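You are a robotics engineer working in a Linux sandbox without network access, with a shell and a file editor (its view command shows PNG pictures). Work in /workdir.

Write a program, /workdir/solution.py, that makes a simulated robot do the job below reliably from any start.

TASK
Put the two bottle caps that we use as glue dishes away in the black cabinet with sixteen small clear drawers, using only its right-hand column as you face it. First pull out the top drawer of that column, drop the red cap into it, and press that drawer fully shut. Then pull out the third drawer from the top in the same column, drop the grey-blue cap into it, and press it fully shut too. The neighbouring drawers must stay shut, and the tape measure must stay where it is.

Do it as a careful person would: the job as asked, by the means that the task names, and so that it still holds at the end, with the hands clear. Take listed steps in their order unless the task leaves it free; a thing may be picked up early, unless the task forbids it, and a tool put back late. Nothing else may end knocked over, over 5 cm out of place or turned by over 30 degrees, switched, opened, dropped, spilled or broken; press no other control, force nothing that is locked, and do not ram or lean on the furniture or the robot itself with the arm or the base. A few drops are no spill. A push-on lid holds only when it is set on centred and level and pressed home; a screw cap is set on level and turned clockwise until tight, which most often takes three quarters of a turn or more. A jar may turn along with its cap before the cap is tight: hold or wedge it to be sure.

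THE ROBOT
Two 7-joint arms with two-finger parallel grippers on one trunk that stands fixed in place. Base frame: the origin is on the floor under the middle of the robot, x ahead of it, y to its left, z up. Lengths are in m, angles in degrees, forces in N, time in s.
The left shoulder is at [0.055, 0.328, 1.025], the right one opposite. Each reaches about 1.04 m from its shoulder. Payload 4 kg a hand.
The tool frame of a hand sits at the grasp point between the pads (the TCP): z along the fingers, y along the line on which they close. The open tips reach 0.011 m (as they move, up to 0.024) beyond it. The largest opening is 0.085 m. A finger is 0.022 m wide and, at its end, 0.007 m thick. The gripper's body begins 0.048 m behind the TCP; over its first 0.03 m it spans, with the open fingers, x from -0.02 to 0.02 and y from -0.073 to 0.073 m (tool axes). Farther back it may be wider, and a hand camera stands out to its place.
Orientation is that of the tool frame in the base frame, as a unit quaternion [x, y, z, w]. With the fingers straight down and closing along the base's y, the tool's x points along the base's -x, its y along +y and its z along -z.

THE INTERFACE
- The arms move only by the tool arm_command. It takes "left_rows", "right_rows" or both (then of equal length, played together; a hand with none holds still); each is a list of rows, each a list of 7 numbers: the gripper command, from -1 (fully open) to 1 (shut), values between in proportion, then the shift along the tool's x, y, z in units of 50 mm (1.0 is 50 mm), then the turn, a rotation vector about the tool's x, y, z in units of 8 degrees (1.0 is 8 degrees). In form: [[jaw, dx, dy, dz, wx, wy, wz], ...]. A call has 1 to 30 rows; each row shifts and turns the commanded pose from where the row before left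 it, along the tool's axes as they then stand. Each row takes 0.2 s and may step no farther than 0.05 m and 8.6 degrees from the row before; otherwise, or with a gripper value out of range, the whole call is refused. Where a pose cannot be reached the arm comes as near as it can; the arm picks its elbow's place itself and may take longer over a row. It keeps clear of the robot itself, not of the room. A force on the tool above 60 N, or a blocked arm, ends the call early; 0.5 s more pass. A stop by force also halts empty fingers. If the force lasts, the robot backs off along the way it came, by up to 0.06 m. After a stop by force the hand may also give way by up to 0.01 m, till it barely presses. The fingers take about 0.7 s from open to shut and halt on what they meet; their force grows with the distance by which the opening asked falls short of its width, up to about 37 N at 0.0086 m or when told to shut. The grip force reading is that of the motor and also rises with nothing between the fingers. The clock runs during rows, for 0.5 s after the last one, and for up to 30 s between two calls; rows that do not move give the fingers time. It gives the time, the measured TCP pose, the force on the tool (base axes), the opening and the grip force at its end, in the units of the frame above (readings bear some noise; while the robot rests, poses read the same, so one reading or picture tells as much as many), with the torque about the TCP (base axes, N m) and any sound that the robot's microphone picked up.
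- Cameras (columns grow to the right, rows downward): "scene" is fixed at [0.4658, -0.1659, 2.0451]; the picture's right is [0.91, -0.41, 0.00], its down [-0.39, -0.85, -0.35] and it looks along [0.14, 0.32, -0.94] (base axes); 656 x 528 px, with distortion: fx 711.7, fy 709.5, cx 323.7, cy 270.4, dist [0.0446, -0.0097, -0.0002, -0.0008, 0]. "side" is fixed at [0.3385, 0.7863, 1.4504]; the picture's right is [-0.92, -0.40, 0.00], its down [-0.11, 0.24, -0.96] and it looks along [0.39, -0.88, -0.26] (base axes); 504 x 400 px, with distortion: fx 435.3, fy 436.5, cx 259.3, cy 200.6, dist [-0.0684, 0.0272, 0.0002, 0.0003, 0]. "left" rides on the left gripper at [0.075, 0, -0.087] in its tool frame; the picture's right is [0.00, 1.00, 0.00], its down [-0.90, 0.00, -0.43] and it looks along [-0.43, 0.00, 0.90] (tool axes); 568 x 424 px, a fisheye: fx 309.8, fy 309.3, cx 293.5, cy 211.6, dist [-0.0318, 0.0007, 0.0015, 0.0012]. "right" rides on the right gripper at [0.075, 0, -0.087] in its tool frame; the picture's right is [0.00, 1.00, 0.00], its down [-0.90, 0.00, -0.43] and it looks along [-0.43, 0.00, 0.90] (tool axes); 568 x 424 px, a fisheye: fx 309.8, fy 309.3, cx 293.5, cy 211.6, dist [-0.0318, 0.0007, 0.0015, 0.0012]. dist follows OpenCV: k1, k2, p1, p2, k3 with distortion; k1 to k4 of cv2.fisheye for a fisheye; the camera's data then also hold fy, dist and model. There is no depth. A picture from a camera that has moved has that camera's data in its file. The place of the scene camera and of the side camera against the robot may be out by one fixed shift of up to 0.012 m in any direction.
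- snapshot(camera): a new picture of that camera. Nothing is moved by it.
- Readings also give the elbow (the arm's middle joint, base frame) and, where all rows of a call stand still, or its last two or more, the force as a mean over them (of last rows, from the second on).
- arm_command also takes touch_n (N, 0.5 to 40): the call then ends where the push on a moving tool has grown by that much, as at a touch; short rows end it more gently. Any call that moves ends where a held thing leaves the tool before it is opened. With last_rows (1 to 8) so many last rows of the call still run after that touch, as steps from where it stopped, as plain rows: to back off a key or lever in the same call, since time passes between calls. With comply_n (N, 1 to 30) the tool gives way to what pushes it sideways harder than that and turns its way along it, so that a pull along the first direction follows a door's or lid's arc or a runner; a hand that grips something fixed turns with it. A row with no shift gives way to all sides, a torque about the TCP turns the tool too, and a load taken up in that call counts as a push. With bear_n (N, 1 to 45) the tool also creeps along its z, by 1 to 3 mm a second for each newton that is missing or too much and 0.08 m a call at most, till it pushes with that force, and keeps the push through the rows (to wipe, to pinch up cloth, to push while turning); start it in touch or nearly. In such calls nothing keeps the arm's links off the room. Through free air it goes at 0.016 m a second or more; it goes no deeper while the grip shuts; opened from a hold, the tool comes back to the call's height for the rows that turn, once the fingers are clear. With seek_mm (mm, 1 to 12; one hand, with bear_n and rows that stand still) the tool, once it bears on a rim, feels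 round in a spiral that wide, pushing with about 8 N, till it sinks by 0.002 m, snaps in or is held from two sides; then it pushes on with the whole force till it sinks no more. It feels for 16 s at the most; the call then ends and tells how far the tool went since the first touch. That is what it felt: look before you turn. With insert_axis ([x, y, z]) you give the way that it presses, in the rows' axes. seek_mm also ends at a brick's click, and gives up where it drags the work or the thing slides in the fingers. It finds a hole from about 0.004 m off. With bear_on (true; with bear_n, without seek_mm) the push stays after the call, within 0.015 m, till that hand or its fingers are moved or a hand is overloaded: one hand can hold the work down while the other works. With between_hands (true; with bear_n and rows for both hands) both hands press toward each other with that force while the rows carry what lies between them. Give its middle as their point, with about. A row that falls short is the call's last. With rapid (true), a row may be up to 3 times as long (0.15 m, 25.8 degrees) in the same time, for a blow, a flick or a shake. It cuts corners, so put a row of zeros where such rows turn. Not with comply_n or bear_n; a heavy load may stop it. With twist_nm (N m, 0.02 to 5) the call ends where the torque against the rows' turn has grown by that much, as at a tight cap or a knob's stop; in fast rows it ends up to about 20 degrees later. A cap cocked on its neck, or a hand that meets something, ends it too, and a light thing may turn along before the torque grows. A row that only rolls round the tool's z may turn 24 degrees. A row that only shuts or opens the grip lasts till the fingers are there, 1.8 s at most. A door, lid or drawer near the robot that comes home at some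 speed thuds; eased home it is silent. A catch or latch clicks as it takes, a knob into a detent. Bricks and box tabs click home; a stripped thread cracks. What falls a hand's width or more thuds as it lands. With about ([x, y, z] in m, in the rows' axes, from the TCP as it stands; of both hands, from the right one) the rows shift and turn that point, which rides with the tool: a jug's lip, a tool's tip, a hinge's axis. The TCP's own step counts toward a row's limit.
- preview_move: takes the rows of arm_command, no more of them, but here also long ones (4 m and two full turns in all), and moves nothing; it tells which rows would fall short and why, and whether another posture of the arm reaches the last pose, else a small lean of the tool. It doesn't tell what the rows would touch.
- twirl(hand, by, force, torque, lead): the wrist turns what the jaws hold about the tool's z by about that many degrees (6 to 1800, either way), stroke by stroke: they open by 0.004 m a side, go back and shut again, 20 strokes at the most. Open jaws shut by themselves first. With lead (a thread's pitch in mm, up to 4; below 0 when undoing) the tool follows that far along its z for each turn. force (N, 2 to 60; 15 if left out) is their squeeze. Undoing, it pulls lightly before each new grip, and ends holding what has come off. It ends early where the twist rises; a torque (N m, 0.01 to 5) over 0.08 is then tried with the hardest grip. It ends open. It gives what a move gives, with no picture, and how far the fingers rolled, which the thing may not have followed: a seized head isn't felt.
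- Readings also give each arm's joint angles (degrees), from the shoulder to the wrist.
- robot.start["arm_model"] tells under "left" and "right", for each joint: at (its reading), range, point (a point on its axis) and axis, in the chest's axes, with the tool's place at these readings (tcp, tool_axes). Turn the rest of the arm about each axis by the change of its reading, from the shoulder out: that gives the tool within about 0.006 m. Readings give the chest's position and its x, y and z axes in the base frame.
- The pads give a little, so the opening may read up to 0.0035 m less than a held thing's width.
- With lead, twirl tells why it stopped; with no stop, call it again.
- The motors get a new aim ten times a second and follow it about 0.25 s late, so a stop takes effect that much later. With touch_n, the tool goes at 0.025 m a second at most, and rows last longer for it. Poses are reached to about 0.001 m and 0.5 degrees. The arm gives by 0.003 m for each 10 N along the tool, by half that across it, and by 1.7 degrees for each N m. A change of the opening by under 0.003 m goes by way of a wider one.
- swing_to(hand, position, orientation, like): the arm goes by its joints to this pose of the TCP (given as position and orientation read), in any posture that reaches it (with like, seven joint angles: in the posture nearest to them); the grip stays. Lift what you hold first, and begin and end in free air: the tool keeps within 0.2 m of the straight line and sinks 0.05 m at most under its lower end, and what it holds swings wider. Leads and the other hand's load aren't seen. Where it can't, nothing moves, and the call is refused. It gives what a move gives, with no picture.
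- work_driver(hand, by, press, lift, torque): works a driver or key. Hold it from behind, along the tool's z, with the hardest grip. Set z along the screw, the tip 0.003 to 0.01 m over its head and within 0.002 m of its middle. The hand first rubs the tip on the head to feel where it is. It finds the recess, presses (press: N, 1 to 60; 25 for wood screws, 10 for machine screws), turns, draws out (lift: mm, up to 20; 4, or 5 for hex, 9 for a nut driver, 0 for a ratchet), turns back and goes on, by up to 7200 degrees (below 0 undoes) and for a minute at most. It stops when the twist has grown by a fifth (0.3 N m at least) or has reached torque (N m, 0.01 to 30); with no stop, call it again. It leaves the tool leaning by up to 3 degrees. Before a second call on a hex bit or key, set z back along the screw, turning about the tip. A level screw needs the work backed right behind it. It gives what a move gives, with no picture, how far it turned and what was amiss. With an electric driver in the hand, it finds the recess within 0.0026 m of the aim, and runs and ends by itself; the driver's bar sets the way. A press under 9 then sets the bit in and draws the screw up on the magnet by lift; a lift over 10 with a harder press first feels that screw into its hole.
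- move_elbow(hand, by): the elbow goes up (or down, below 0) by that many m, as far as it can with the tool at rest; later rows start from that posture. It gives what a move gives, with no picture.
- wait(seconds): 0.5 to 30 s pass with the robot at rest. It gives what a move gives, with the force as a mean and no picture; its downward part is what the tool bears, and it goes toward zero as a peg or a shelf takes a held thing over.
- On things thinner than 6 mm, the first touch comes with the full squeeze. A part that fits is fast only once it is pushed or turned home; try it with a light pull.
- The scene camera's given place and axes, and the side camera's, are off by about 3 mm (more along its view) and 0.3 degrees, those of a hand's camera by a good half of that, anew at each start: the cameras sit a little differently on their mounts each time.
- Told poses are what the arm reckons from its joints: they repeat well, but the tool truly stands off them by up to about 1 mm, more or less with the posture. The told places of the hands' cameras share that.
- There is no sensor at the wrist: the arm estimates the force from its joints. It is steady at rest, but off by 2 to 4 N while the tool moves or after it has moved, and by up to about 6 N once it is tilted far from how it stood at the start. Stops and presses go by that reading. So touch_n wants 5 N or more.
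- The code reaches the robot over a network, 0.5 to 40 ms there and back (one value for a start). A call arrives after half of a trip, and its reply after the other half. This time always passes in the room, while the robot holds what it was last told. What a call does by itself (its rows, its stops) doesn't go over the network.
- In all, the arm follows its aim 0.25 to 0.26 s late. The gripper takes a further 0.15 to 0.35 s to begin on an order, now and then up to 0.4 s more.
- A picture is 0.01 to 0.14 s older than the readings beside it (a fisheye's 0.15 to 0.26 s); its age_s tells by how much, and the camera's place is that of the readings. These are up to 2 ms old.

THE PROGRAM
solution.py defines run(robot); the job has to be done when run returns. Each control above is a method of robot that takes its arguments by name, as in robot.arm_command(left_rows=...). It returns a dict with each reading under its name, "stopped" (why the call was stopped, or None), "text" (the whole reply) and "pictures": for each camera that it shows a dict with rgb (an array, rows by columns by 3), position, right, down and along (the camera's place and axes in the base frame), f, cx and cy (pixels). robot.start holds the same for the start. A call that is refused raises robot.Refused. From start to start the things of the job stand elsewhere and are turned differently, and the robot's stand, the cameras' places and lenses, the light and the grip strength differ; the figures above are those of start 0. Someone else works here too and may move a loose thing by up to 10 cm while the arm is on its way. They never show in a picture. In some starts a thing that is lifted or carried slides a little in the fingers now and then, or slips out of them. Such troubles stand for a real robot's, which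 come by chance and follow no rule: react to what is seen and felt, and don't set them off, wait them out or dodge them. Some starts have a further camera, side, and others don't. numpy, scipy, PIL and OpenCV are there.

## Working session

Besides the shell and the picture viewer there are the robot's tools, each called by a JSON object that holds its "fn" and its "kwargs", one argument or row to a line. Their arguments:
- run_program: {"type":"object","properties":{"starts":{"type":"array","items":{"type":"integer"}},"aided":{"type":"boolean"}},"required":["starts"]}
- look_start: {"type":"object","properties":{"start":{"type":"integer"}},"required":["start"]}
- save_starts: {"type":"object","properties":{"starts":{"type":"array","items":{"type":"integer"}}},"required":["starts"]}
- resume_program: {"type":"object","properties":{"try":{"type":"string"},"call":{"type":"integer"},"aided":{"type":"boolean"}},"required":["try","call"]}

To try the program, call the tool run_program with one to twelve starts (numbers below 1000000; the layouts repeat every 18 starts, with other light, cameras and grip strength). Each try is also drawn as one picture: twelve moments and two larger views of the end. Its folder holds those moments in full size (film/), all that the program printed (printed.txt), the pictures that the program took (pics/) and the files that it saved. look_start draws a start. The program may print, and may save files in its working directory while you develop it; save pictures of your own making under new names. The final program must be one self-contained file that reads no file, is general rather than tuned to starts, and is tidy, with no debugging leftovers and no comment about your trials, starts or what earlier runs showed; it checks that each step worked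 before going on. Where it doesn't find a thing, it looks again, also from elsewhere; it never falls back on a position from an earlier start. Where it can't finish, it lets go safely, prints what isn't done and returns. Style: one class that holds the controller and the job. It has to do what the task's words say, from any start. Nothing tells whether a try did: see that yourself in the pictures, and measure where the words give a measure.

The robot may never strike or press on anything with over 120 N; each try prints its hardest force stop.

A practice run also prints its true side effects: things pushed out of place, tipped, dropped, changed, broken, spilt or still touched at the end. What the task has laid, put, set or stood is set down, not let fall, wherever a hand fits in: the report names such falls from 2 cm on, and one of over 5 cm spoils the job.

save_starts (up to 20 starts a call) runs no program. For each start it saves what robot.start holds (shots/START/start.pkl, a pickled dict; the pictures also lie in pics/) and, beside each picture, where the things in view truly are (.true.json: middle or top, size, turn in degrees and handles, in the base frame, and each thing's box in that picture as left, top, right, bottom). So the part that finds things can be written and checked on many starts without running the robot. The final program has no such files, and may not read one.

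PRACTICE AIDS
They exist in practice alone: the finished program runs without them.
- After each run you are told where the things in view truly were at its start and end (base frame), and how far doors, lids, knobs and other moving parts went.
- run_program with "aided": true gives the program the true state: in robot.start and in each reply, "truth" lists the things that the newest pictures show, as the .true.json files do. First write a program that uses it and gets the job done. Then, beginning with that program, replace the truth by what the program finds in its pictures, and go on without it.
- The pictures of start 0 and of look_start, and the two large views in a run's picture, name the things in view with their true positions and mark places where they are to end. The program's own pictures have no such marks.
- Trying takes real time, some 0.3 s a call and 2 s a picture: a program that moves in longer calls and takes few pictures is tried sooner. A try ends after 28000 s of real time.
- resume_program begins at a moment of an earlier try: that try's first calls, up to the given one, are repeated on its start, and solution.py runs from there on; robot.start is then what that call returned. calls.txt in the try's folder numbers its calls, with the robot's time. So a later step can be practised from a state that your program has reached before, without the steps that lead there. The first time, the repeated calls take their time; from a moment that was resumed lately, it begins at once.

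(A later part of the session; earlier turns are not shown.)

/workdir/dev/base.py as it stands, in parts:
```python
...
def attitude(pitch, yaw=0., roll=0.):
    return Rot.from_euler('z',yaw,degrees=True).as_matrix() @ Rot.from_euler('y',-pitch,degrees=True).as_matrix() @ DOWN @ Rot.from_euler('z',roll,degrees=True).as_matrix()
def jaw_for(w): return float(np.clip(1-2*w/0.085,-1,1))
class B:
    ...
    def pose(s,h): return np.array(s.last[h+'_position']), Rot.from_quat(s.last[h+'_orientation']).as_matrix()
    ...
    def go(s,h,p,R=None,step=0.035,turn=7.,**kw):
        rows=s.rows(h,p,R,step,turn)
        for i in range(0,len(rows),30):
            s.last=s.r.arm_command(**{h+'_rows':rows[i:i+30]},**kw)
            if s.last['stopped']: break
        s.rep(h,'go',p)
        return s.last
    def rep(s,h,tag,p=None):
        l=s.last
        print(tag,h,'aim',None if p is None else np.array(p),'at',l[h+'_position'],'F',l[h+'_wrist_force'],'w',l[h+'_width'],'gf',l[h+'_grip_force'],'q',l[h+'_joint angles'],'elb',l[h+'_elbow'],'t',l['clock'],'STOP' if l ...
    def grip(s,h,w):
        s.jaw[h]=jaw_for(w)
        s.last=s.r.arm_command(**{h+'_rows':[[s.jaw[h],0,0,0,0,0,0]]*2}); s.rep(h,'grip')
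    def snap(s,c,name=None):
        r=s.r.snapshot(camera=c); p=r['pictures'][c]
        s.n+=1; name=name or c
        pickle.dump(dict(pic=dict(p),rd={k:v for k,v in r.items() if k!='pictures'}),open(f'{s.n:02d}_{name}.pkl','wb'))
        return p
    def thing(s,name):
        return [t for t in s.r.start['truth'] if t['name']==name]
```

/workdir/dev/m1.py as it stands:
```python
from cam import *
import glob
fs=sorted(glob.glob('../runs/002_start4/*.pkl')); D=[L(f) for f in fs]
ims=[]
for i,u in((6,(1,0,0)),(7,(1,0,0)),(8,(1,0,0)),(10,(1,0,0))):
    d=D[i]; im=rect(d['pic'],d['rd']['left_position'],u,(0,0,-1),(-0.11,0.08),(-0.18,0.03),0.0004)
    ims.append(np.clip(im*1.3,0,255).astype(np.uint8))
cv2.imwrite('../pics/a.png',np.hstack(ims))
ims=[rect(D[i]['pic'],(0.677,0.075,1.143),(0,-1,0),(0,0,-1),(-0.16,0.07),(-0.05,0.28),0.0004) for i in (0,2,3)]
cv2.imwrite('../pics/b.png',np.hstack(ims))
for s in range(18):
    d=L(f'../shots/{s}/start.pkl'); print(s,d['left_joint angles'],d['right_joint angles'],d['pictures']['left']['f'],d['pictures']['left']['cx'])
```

View /workdir/pics/a.png

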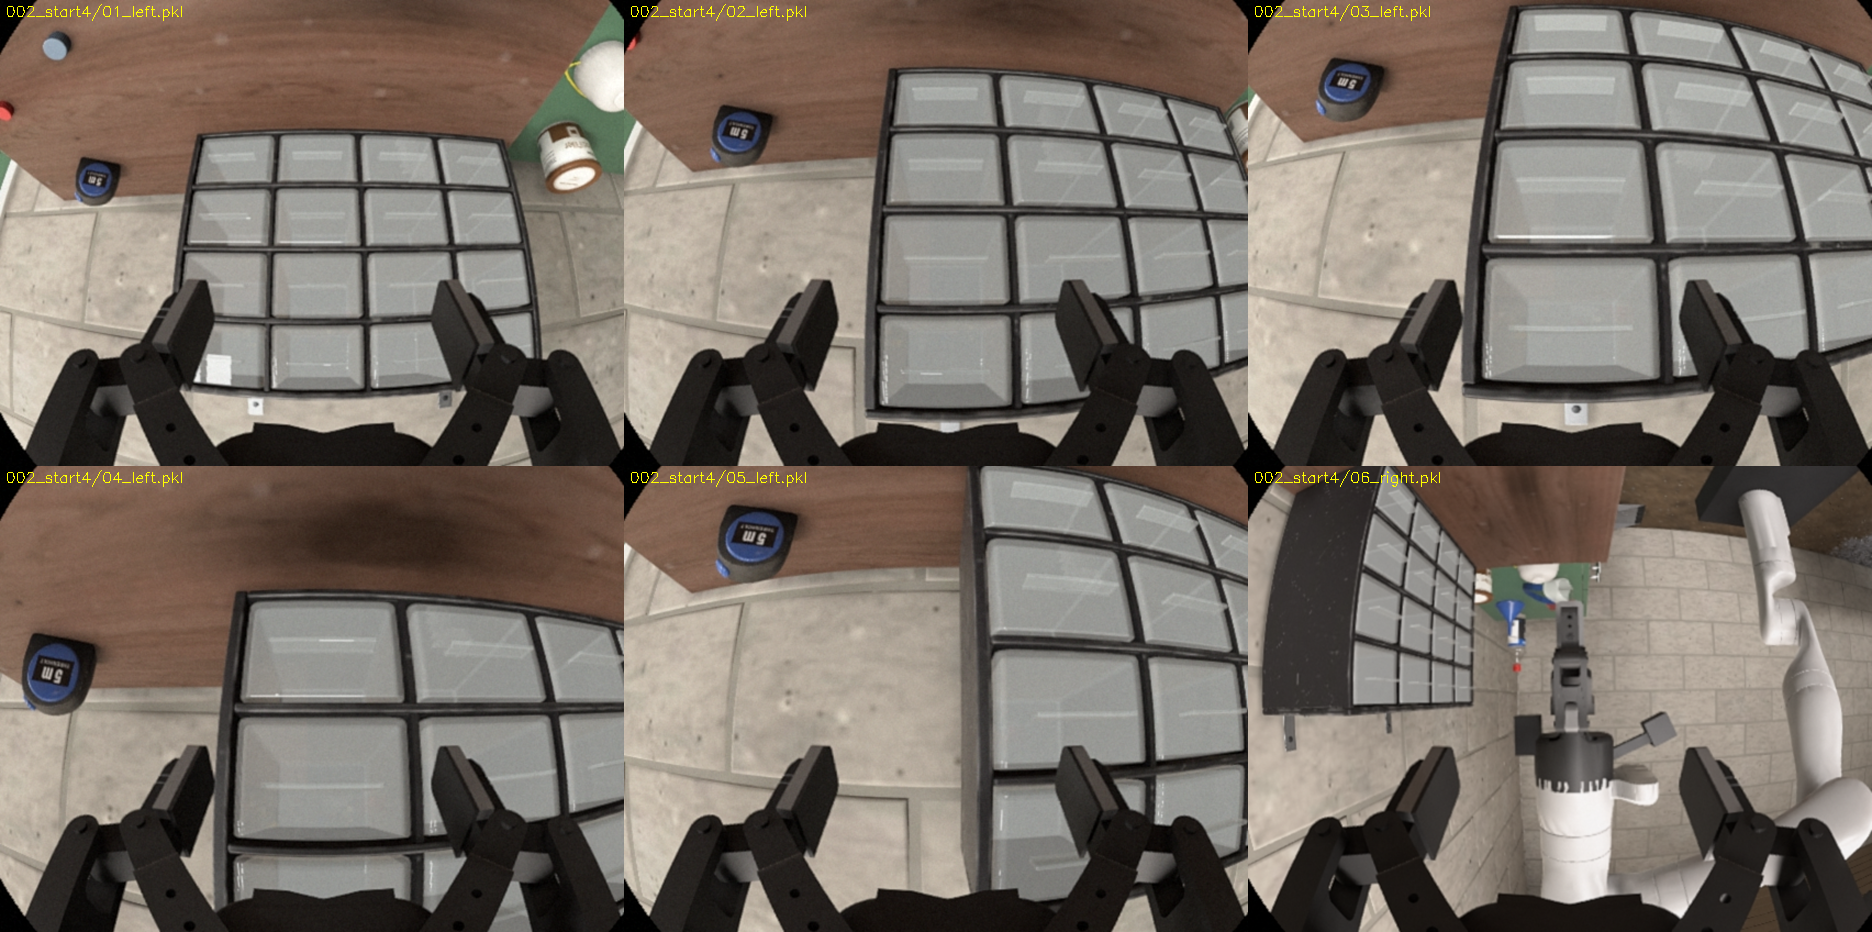

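View /workdir/pics/b.png

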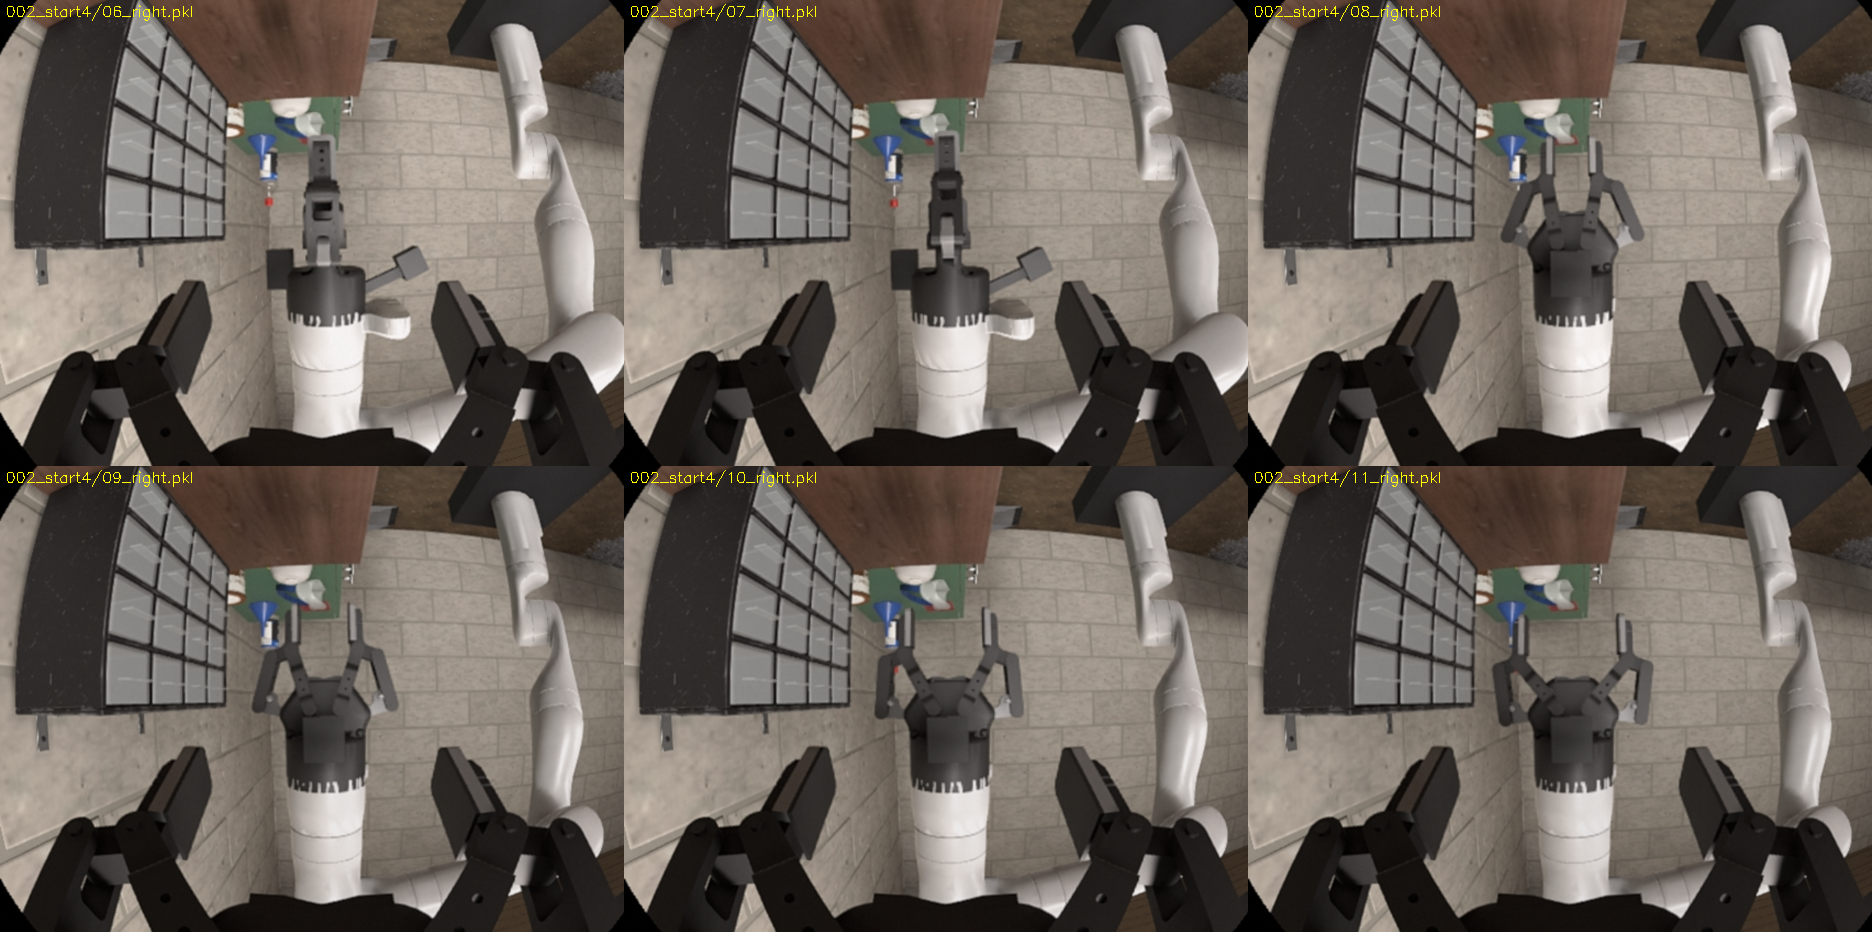

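```bash
cd /workdir/dev; sed -i "s/d\['rd'\]\['left_position'\]/(0.4693,0.0754,1.0996)/" m1.py; sed -i "s/rd={k:v for k,v in r.items() if k!='pictures'}/rd={k:v for k,v in {**s.last,**r}.items() if k!='pictures'}/" base.py; python3 m1.py
```

```text
0 [-107.6, -17.5, -80.6, 89.8, -17.1, 93.0, -153.5] [-70.4, 25.3, -101.7, 89.8, 24.8, 95.2, 149.9] 309.8 293.5
1 [-109.7, -22.0, -76.3, 89.8, -21.5, 95.2, -147.5] [-109.7, -22.0, -76.3, 89.9, -21.5, 95.1, -147.6] 309.8 293.5
2 [-107.7, -18.0, -79.9, 89.8, -17.9, 93.2, -152.6] [-109.8, -22.0, -76.3, 89.9, -21.5, 95.1, -147.6] 309.8 293.5
3 [-107.7, -18.0, -79.9, 89.8, -17.9, 93.3, -152.6] [-109.7, -22.0, -76.3, 89.9, -21.5, 95.1, -147.5] 309.8 293.5
4 [-106.2, -13.5, -84.6, 89.8, -13.4, 91.4, -158.7] [104.3, -27.7, 70.2, 92.9, 26.1, 96.5, 146.7] 309.8 293.5
5 [-107.6, -17.4, -80.6, 89.8, -17.2, 92.9, -153.5] [-70.3, 25.2, -101.7, 89.8, 24.8, 95.1, 149.9] 309.8 293.5
6 [110.5, -35.0, 65.5, 92.7, 32.0, 101.4, 137.3] [-70.3, 25.2, -101.7, 89.8, 24.8, 95.1, 149.8] 309.8 293.5
7 [107.2, -31.1, 67.9, 92.8, 28.9, 98.8, 142.2] [-70.3, 25.2, -101.7, 89.8, 24.8, 95.1, 149.8] 309.8 293.5
8 [107.2, -31.1, 67.9, 92.8, 29.0, 98.8, 142.2] [-70.3, 25.3, -101.7, 89.9, 24.8, 95.1, 149.9] 309.8 293.5
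9 [-107.6, -17.4, -80.7, 89.8, -17.2, 93.0, -153.4] [-70.3, 25.3, -101.7, 89.8, 24.7, 95.1, 149.9] 309.8 293.5
10 [-109.2, -21.1, -77.1, 89.8, -20.6, 94.7, -148.8] [-70.4, 25.2, -101.5, 89.8, 24.7, 95.1, 149.8] 309.8 293.5
11 [-109.6, -21.8, -76.6, 89.8, -21.3, 94.9, -147.9] [-109.7, -22.0, -76.3, 89.8, -21.5, 95.2, -147.6] 309.8 293.5
12 [-107.8, -18.1, -79.9, 89.8, -17.9, 93.2, -152.6] [-109.7, -22.0, -76.3, 89.9, -21.5, 95.2, -147.5] 309.8 293.5
13 [109.1, -33.2, 66.6, 92.8, 30.8, 100.1, 139.7] [-109.8, -22.0, -76.3, 90.0, -21.5, 95.1, -147.6] 309.8 293.5
14 [-106.2, -13.4, -84.6, 89.9, -13.5, 91.3, -158.6] [104.3, -27.7, 70.1, 92.9, 26.1, 96.5, 146.7] 309.8 293.5
15 [-109.4, -21.7, -76.5, 89.8, -21.3, 95.1, -148.0] [-70.3, 25.2, -101.7, 89.8, 24.8, 95.1, 149.8] 309.8 293.5
16 [-107.8, -18.1, -79.9, 89.8, -17.9, 93.3, -152.6] [-109.8, -22.1, -76.3, 89.9, -21.5, 95.1, -147.6] 309.8 293.5
17 [-107.8, -18.1, -79.9, 89.8, -17.9, 93.3, -152.6] [-109.7, -22.0, -76.3, 89.8, -21.5, 95.1, -147.6] 309.8 293.5
```

View /workdir/pics/a.png

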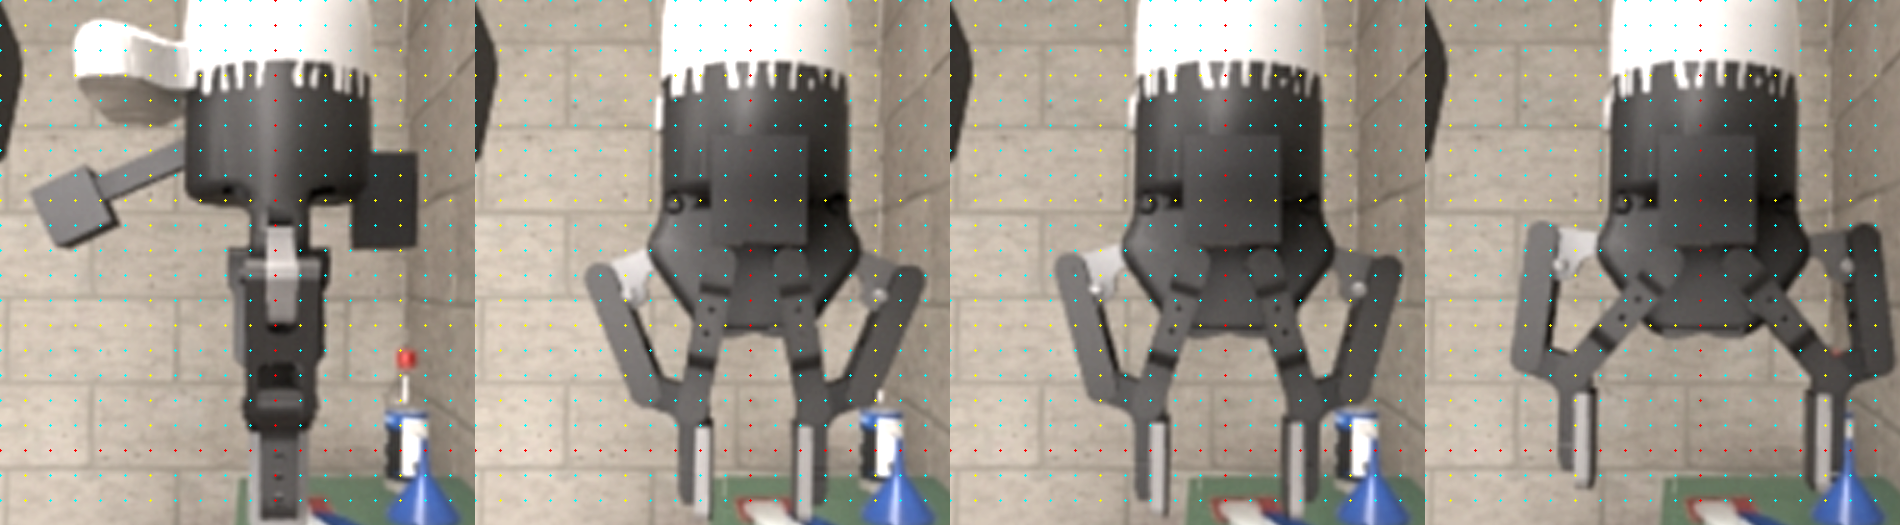

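View /workdir/pics/b.png

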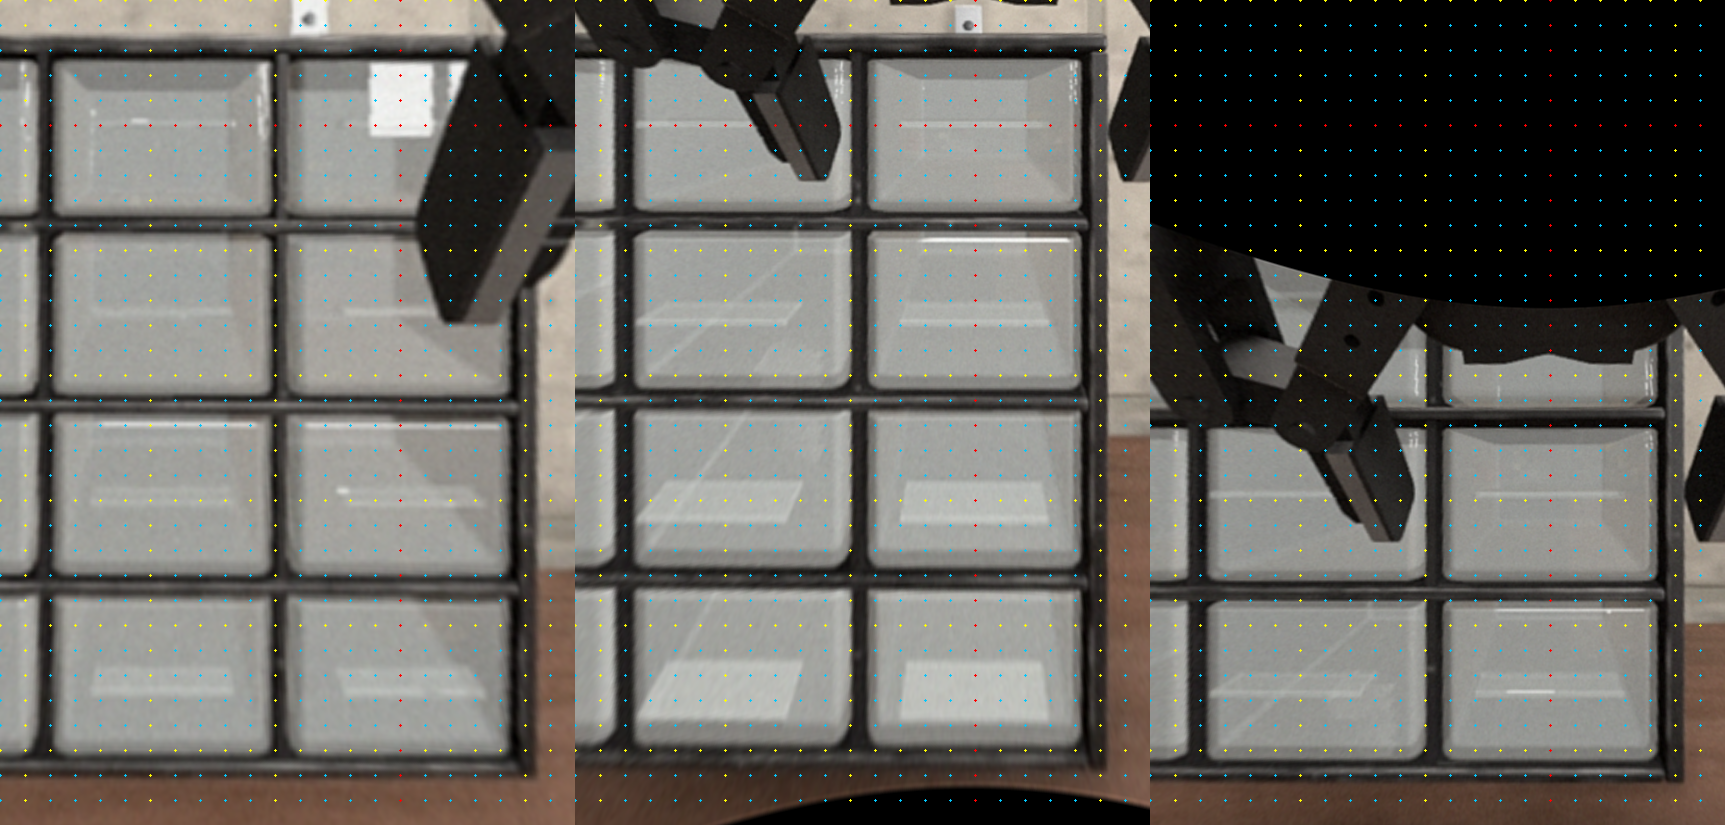

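```bash
cd /workdir; cat > dev/ex2.py <<'E'
def run(robot):
    b=B(robot); L='left'
    H1=np.array(b.thing('top right small parts cabinet drawer')[0]['handles'][0])
    H3=np.array(b.thing('third right small parts cabinet drawer')[0]['handles'][0])
    caps=[np.array(t['centre']) for t in b.thing('bottle cap')]
    b.go('right',[0.25,-0.58,1.22],attitude(0,-40))
    b.go(L,[0.33,0.33,1.25],attitude(20))
    R=attitude(45)
    b.last=robot.swing_to(hand=L,position=[0.36,0.22,1.24],orientation=list(map(float,Rot.from_matrix(R).as_quat())),like=[-55,25,-115,100,45,70,135]); b.rep(L,'swing'); print(b.last['text'])
    b.snap(L,'survey')
    for H,cap,th in((H1,caps[0],20),(H3,caps[1],20)):
        b.jaw[L]=jaw_for(0.085)
        b.go(L,H+[-0.08,0,0.007],R); b.snap(L,'near')
        b.grip(L,0.066)
        b.go(L,H+[-0.03,0,0.007],R)
        b.go(L,H+[0.01,0,0.007],R,step=0.004,touch_n=6); print(b.last['text'][-600:])
        p,_=b.pose(L)
        b.go(L,p+[-0.005,0,0],R)
        b.grip(L,0.048); b.snap(L,'grip')
        p,_=b.pose(L)
        b.go(L,p+[-0.01,0,0],R,step=0.005,comply_n=5)
        b.go(L,p+[-0.118,0,0],R,step=0.015,comply_n=5); b.snap(L,'pulled'); b.snap('side')
        b.grip(L,0.075)
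        q,_=b.pose(L)
        b.go(L,q+[-0.04,0,0.02],R); b.snap(L,'released')
        print([t for t in robot.snapshot(camera='scene')['truth'] if t.get('now')])
        Rg=attitude(th,-10)
        b.jaw[L]=jaw_for(0.055)
        b.go(L,[q[0]-0.06,q[1]-0.13,q[2]+0.04],Rg)
        b.go(L,cap+[-0.03,0,0.12],Rg); b.snap(L,'cap')
        tip=Rg@np.array([0.004,0,0.023])
        b.go(L,cap-tip+[0,0,0.025],Rg); b.snap(L,'cap')
        b.go(L,cap-tip+[0,0,-0.012],Rg,step=0.004,touch_n=5)
        p,_=b.pose(L); print('touch rel cap',p-cap)
        b.go(L,p+[0,0,0.004],Rg)
        b.grip(L,0.0); 
        b.go(L,p+[0,0,0.06],Rg); b.snap(L,'held')
        Rd=attitude(th)
        T=np.array([H[0]-0.06,H[1],H[2]+0.07])
        b.go(L,[T[0]-0.03,T[1]-0.14,T[2]],Rd)
        b.go(L,T,Rd); b.snap(L,'over')
        b.go(L,T+[0,0,-0.035],Rd)
        b.go(L,T+[0,0,-0.085],Rd,step=0.004,touch_n=5); b.snap(L,'in'); b.snap('side')
        p,_=b.pose(L); print('touch rel handle',p-H)
        b.go(L,p+[0,0,0.003],Rd)
        print([t for t in robot.snapshot(camera='left')['truth'] if t.get('now') or 'cap' in t['name']])
        b.grip(L,0.038)
        b.go(L,T,Rd); b.grip(L,0.085); b.snap(L,'after')
        b.go(L,T+[0.0,0,0.05],attitude(10)); b.snap(L,'after'); b.snap('scene')
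        print([t for t in robot.snapshot(camera='left')['truth'] if t.get('now') or 'cap' in t['name']])
        b.jaw[L]=jaw_for(0.066)
        b.go(L,q+[-0.03,0,0.07],R)
        b.go(L,q+[-0.03,0,0.0],R)
        b.go(L,H+[-0.035,0,0.007],R,step=0.012)
        b.go(L,H+[0.01,0,0.007],R,step=0.004,touch_n=10); print(b.last['text'][-600:])
        b.go(L,H+[-0.08,0,0.007],R); b.grip(L,0.085); b.snap(L,'shut')
E
cat dev/base.py dev/ex2.py > solution.py
```

```text
(no output)
```

{"fn": "run_program", "kwargs": {
  "starts": [4],
  "aided": true
}}

```text
start 4: the program ran to its end; ended at 115 s after 104 calls; force stops 0; side effects: none; picture: runs/003_start4/film.png
truly, at the start (base frame, m): top right small parts cabinet drawer middle [0.752, 0.075, 1.128], slid to 0.0 (shut 0.0, open 0.125); bottle cap middle [0.55, -0.242, 0.886], turned -25.0 degrees; top right small parts cabinet drawer inside top [0.754, 0.075, 1.111], turned -90.0 degrees; third right small parts cabinet drawer middle [0.752, 0.075, 0.982], slid to 0.0 (shut 0.0, open 0.125); bottle cap middle [0.489, -0.082, 0.886], turned -158.0 degrees; second right small parts cabinet drawer middle [0.752, 0.075, 1.055], slid to 0.0 (shut 0.0, open 0.125); top left small parts cabinet drawer middle [0.752, 0.366, 1.128], slid to 0.0 (shut 0.0, open 0.125); top second small parts cabinet drawer middle [0.752, 0.269, 1.128], slid to 0.0 (shut 0.0, open 0.125); second left small parts cabinet drawer middle [0.752, 0.366, 1.055], slid to 0.0 (shut 0.0, open 0.125); second second small parts cabinet drawer middle [0.752, 0.269, 1.055], slid to 0.0 (shut 0.0, open 0.125); third left small parts cabinet drawer middle [0.752, 0.366, 0.982], slid to 0.0 (shut 0.0, open 0.125); third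 second small parts cabinet drawer middle [0.752, 0.269, 0.982], slid to 0.0 (shut 0.0, open 0.125); top third small parts cabinet drawer middle [0.752, 0.172, 1.128], slid to 0.0 (shut 0.0, open 0.125); second third small parts cabinet drawer middle [0.752, 0.172, 1.055], slid to 0.0 (shut 0.0, open 0.125); dust mask middle [0.567, 0.59, 0.832], turned -110.0 degrees; third third small parts cabinet drawer middle [0.752, 0.172, 0.982], slid to 0.0 (shut 0.0, open 0.125)
truly, at the end (base frame, m): top right small parts cabinet drawer middle [0.752, 0.075, 1.128], slid to -0.0 (shut 0.0, open 0.125); third right small parts cabinet drawer middle [0.752, 0.075, 0.982], slid to -0.0 (shut 0.0, open 0.125); bottle cap middle [0.73, 0.065, 0.971], turned -155.0 degrees; second right small parts cabinet drawer middle [0.752, 0.075, 1.055], slid to 0.0 (shut 0.0, open 0.125); bottom right small parts cabinet drawer middle [0.752, 0.075, 0.909], slid to 0.0 (shut 0.0, open 0.125); third third small parts cabinet drawer middle [0.752, 0.172, 0.982], slid to 0.0 (shut 0.0, open 0.125); second third small parts cabinet drawer middle [0.752, 0.172, 1.055], slid to 0.0 (shut 0.0, open 0.125); bottom third small parts cabinet drawer middle [0.752, 0.172, 0.909], slid to 0.0 (shut 0.0, open 0.125); top third small parts cabinet drawer middle [0.752, 0.172, 1.128], slid to 0.0 (shut 0.0, open 0.125); third second small parts cabinet drawer middle [0.752, 0.269, 0.982], slid to 0.0 (shut 0.0, open 0.125); second second small parts cabinet drawer middle [0.752, 0.269, 1.055], slid to 0.0 (shut 0.0, open 0.125); top chest drawer middle [0.555, 0.04, 0.749], slid to 0.0 (shut 0.0, open 0.343); bottom second small parts cabinet drawer middle [0.752, 0.269, 0.909], slid to 0.0 (shut 0.0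, open 0.125); top second small parts cabinet drawer middle [0.752, 0.269, 1.128], slid to 0.0 (shut 0.0, open 0.125); tape measure middle [0.727, -0.167, 0.913], turned -120.0 degrees; third left small parts cabinet drawer middle [0.752, 0.366, 0.982], slid to 0.0 (shut 0.0, open 0.125)
truly, parts that move: top right small parts cabinet drawer slides from 0 (shut) to 125 (open) mm: 0 at the start, 0 to 118.3 on the way, -0 at the end; third right small parts cabinet drawer slides from 0 (shut) to 125 (open) mm: 0 at the start, 0 to 118 on the way, -0 at the end; second right small parts cabinet drawer slides from 0 (shut) to 125 (open) mm: 0 at the start, 0 to 0 on the way, 0 at the end; top left small parts cabinet drawer slides from 0 (shut) to 125 (open) mm: 0 at the start, 0 to 0 on the way, 0 at the end; top second small parts cabinet drawer slides from 0 (shut) to 125 (open) mm: 0 at the start, 0 to 0 on the way, 0 at the end; second left small parts cabinet drawer slides from 0 (shut) to 125 (open) mm: 0 at the start, 0 to 0 on the way, 0 at the end; second second small parts cabinet drawer slides from 0 (shut) to 125 (open) mm: 0 at the start, 0 to 0 on the way, 0 at the end; third left small parts cabinet drawer slides from 0 (shut) to 125 (open) mm: 0 at the start, 0 to 0 on the way, 0 at the end
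.0 q [-142.2, -38.5, -144.2, 42.8, -19.6, 93.6, 166.6] elb [0.259, 0.1541, 1.3521] t 104.6   [] []
[{'name': 'bottle cap', 'centre': [0.73, 0.076, 1.117], 'size': [0.031, 0.03, 0.012], 'yaw': -16.0, 'tilt': 0, 'foot_top_z': [1.111, 1.123]}, {'name': 'third right small parts cabinet drawer', 'centre': [0.634, 0.075, 0.982], 'handles': [[0.551, 0.075, 0.997]], 'moves': 'slides', 'axis': [-1.0, 0.0, 0.0], 'now': 0.1176, 'shut_open': [0.0, 0.125]}, {'name': 'bottle cap', 'centre': [0.612, 0.065, 0.971], 'size': [0.031, 0.03, 0.012], 'yaw': -155.0, 'tilt': 0, 'foot_top_z': [0.965, 0.977]}]
go left aim [0.5064 0.0745 1.0743] at [0.5057, 0.0743, 1.0739] F [-0.2, 0.0, 1.3] w 0.0659 gf 0.1 q [-81.0, -19.4, -110.2, 107.6, 14.3, 28.5, 132.9] elb [0.023, 0.188, 1.42] t 106.7   [] []
go left aim [0.5064 0.0745 1.0043] at [0.5069, 0.0751, 1.0048] F [-1.5, -0.1, 0.1] w 0.0659 gf 0.1 q [-87.5, -25.7, -115.5, 115.7, 11.3, 15.0, 131.8] elb [0.037, 0.1432, 1.4008] t 107.7   [] []
go left aim [0.634 0.075 1.004] at [0.6335, 0.0737, 1.0033] F [-1.8, 0.8, 0.8] w 0.0659 gf 0.0 q [-120.1, -30.2, -139.6, 99.1, 6.7, 16.5, 143.7] elb [0.1531, 0.1349, 1.3861] t 110.4   [] []
go left aim [0.679 0.075 1.004] at [0.6585, 0.0741, 1.0048] F [-3.0, 1.0, 1.6] w 0.0664 gf 0.3 q [-124.8, -31.7, -143.0, 94.9, 5.7, 18.1, 145.7] elb [0.1739, 0.136, 1.3811] t 112.8 STOP stopped in row 9 (left hand): the force on the tool changed by as much as was asked; the commanded pose now lies on the row's line, as far along as the tool got [] ['heard: click']
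342, 0.94, -0.001, -0.001]
right_wrist_force: [0.5, -0.5, 0.8]
right_wrist_torque: [0.04, 0.08, -0.15]
right_width: 0.0853
right_grip_force: 0.0
right_joint angles: [66.0, -32.8, 63.4, 74.3, 33.1, 117.6, 149.9]
right_elbow: [-0.0219, -0.5369, 1.3822]
left joints allow a turn about the tool's z of: [70.0, -360.0]
chest position: [0.0001, -0.0001, 1.0248]
chest axes: [[1.0, 0.0, 0.0001], [0.0, 1.0, 0.0], [-0.0001, 0.0, 1.0]]
heard: click
stopped in row 9 (left hand): the force on the tool changed by as much as was asked; the commanded pose now lies on the row's line, as far along as the tool got
go left aim [0.589 0.075 1.004] at [0.5898, 0.0759, 1.0036] F [1.6, 0.0, -0.4] w 0.0659 gf 0.0 q [-110.7, -27.6, -132.8, 105.7, 9.1, 15.1, 139.3] elb [0.115, 0.138, 1.395] t 113.7   [] []
grip left aim None at [0.5899, 0.0754, 1.0034] F [1.2, -0.1, -0.3] w 0.0853 gf 0.0 q [-110.3, -28.0, -132.3, 105.3, 9.0, 15.6, 138.7] elb [0.1151, 0.135, 1.3939] t 115.2   [] []
```

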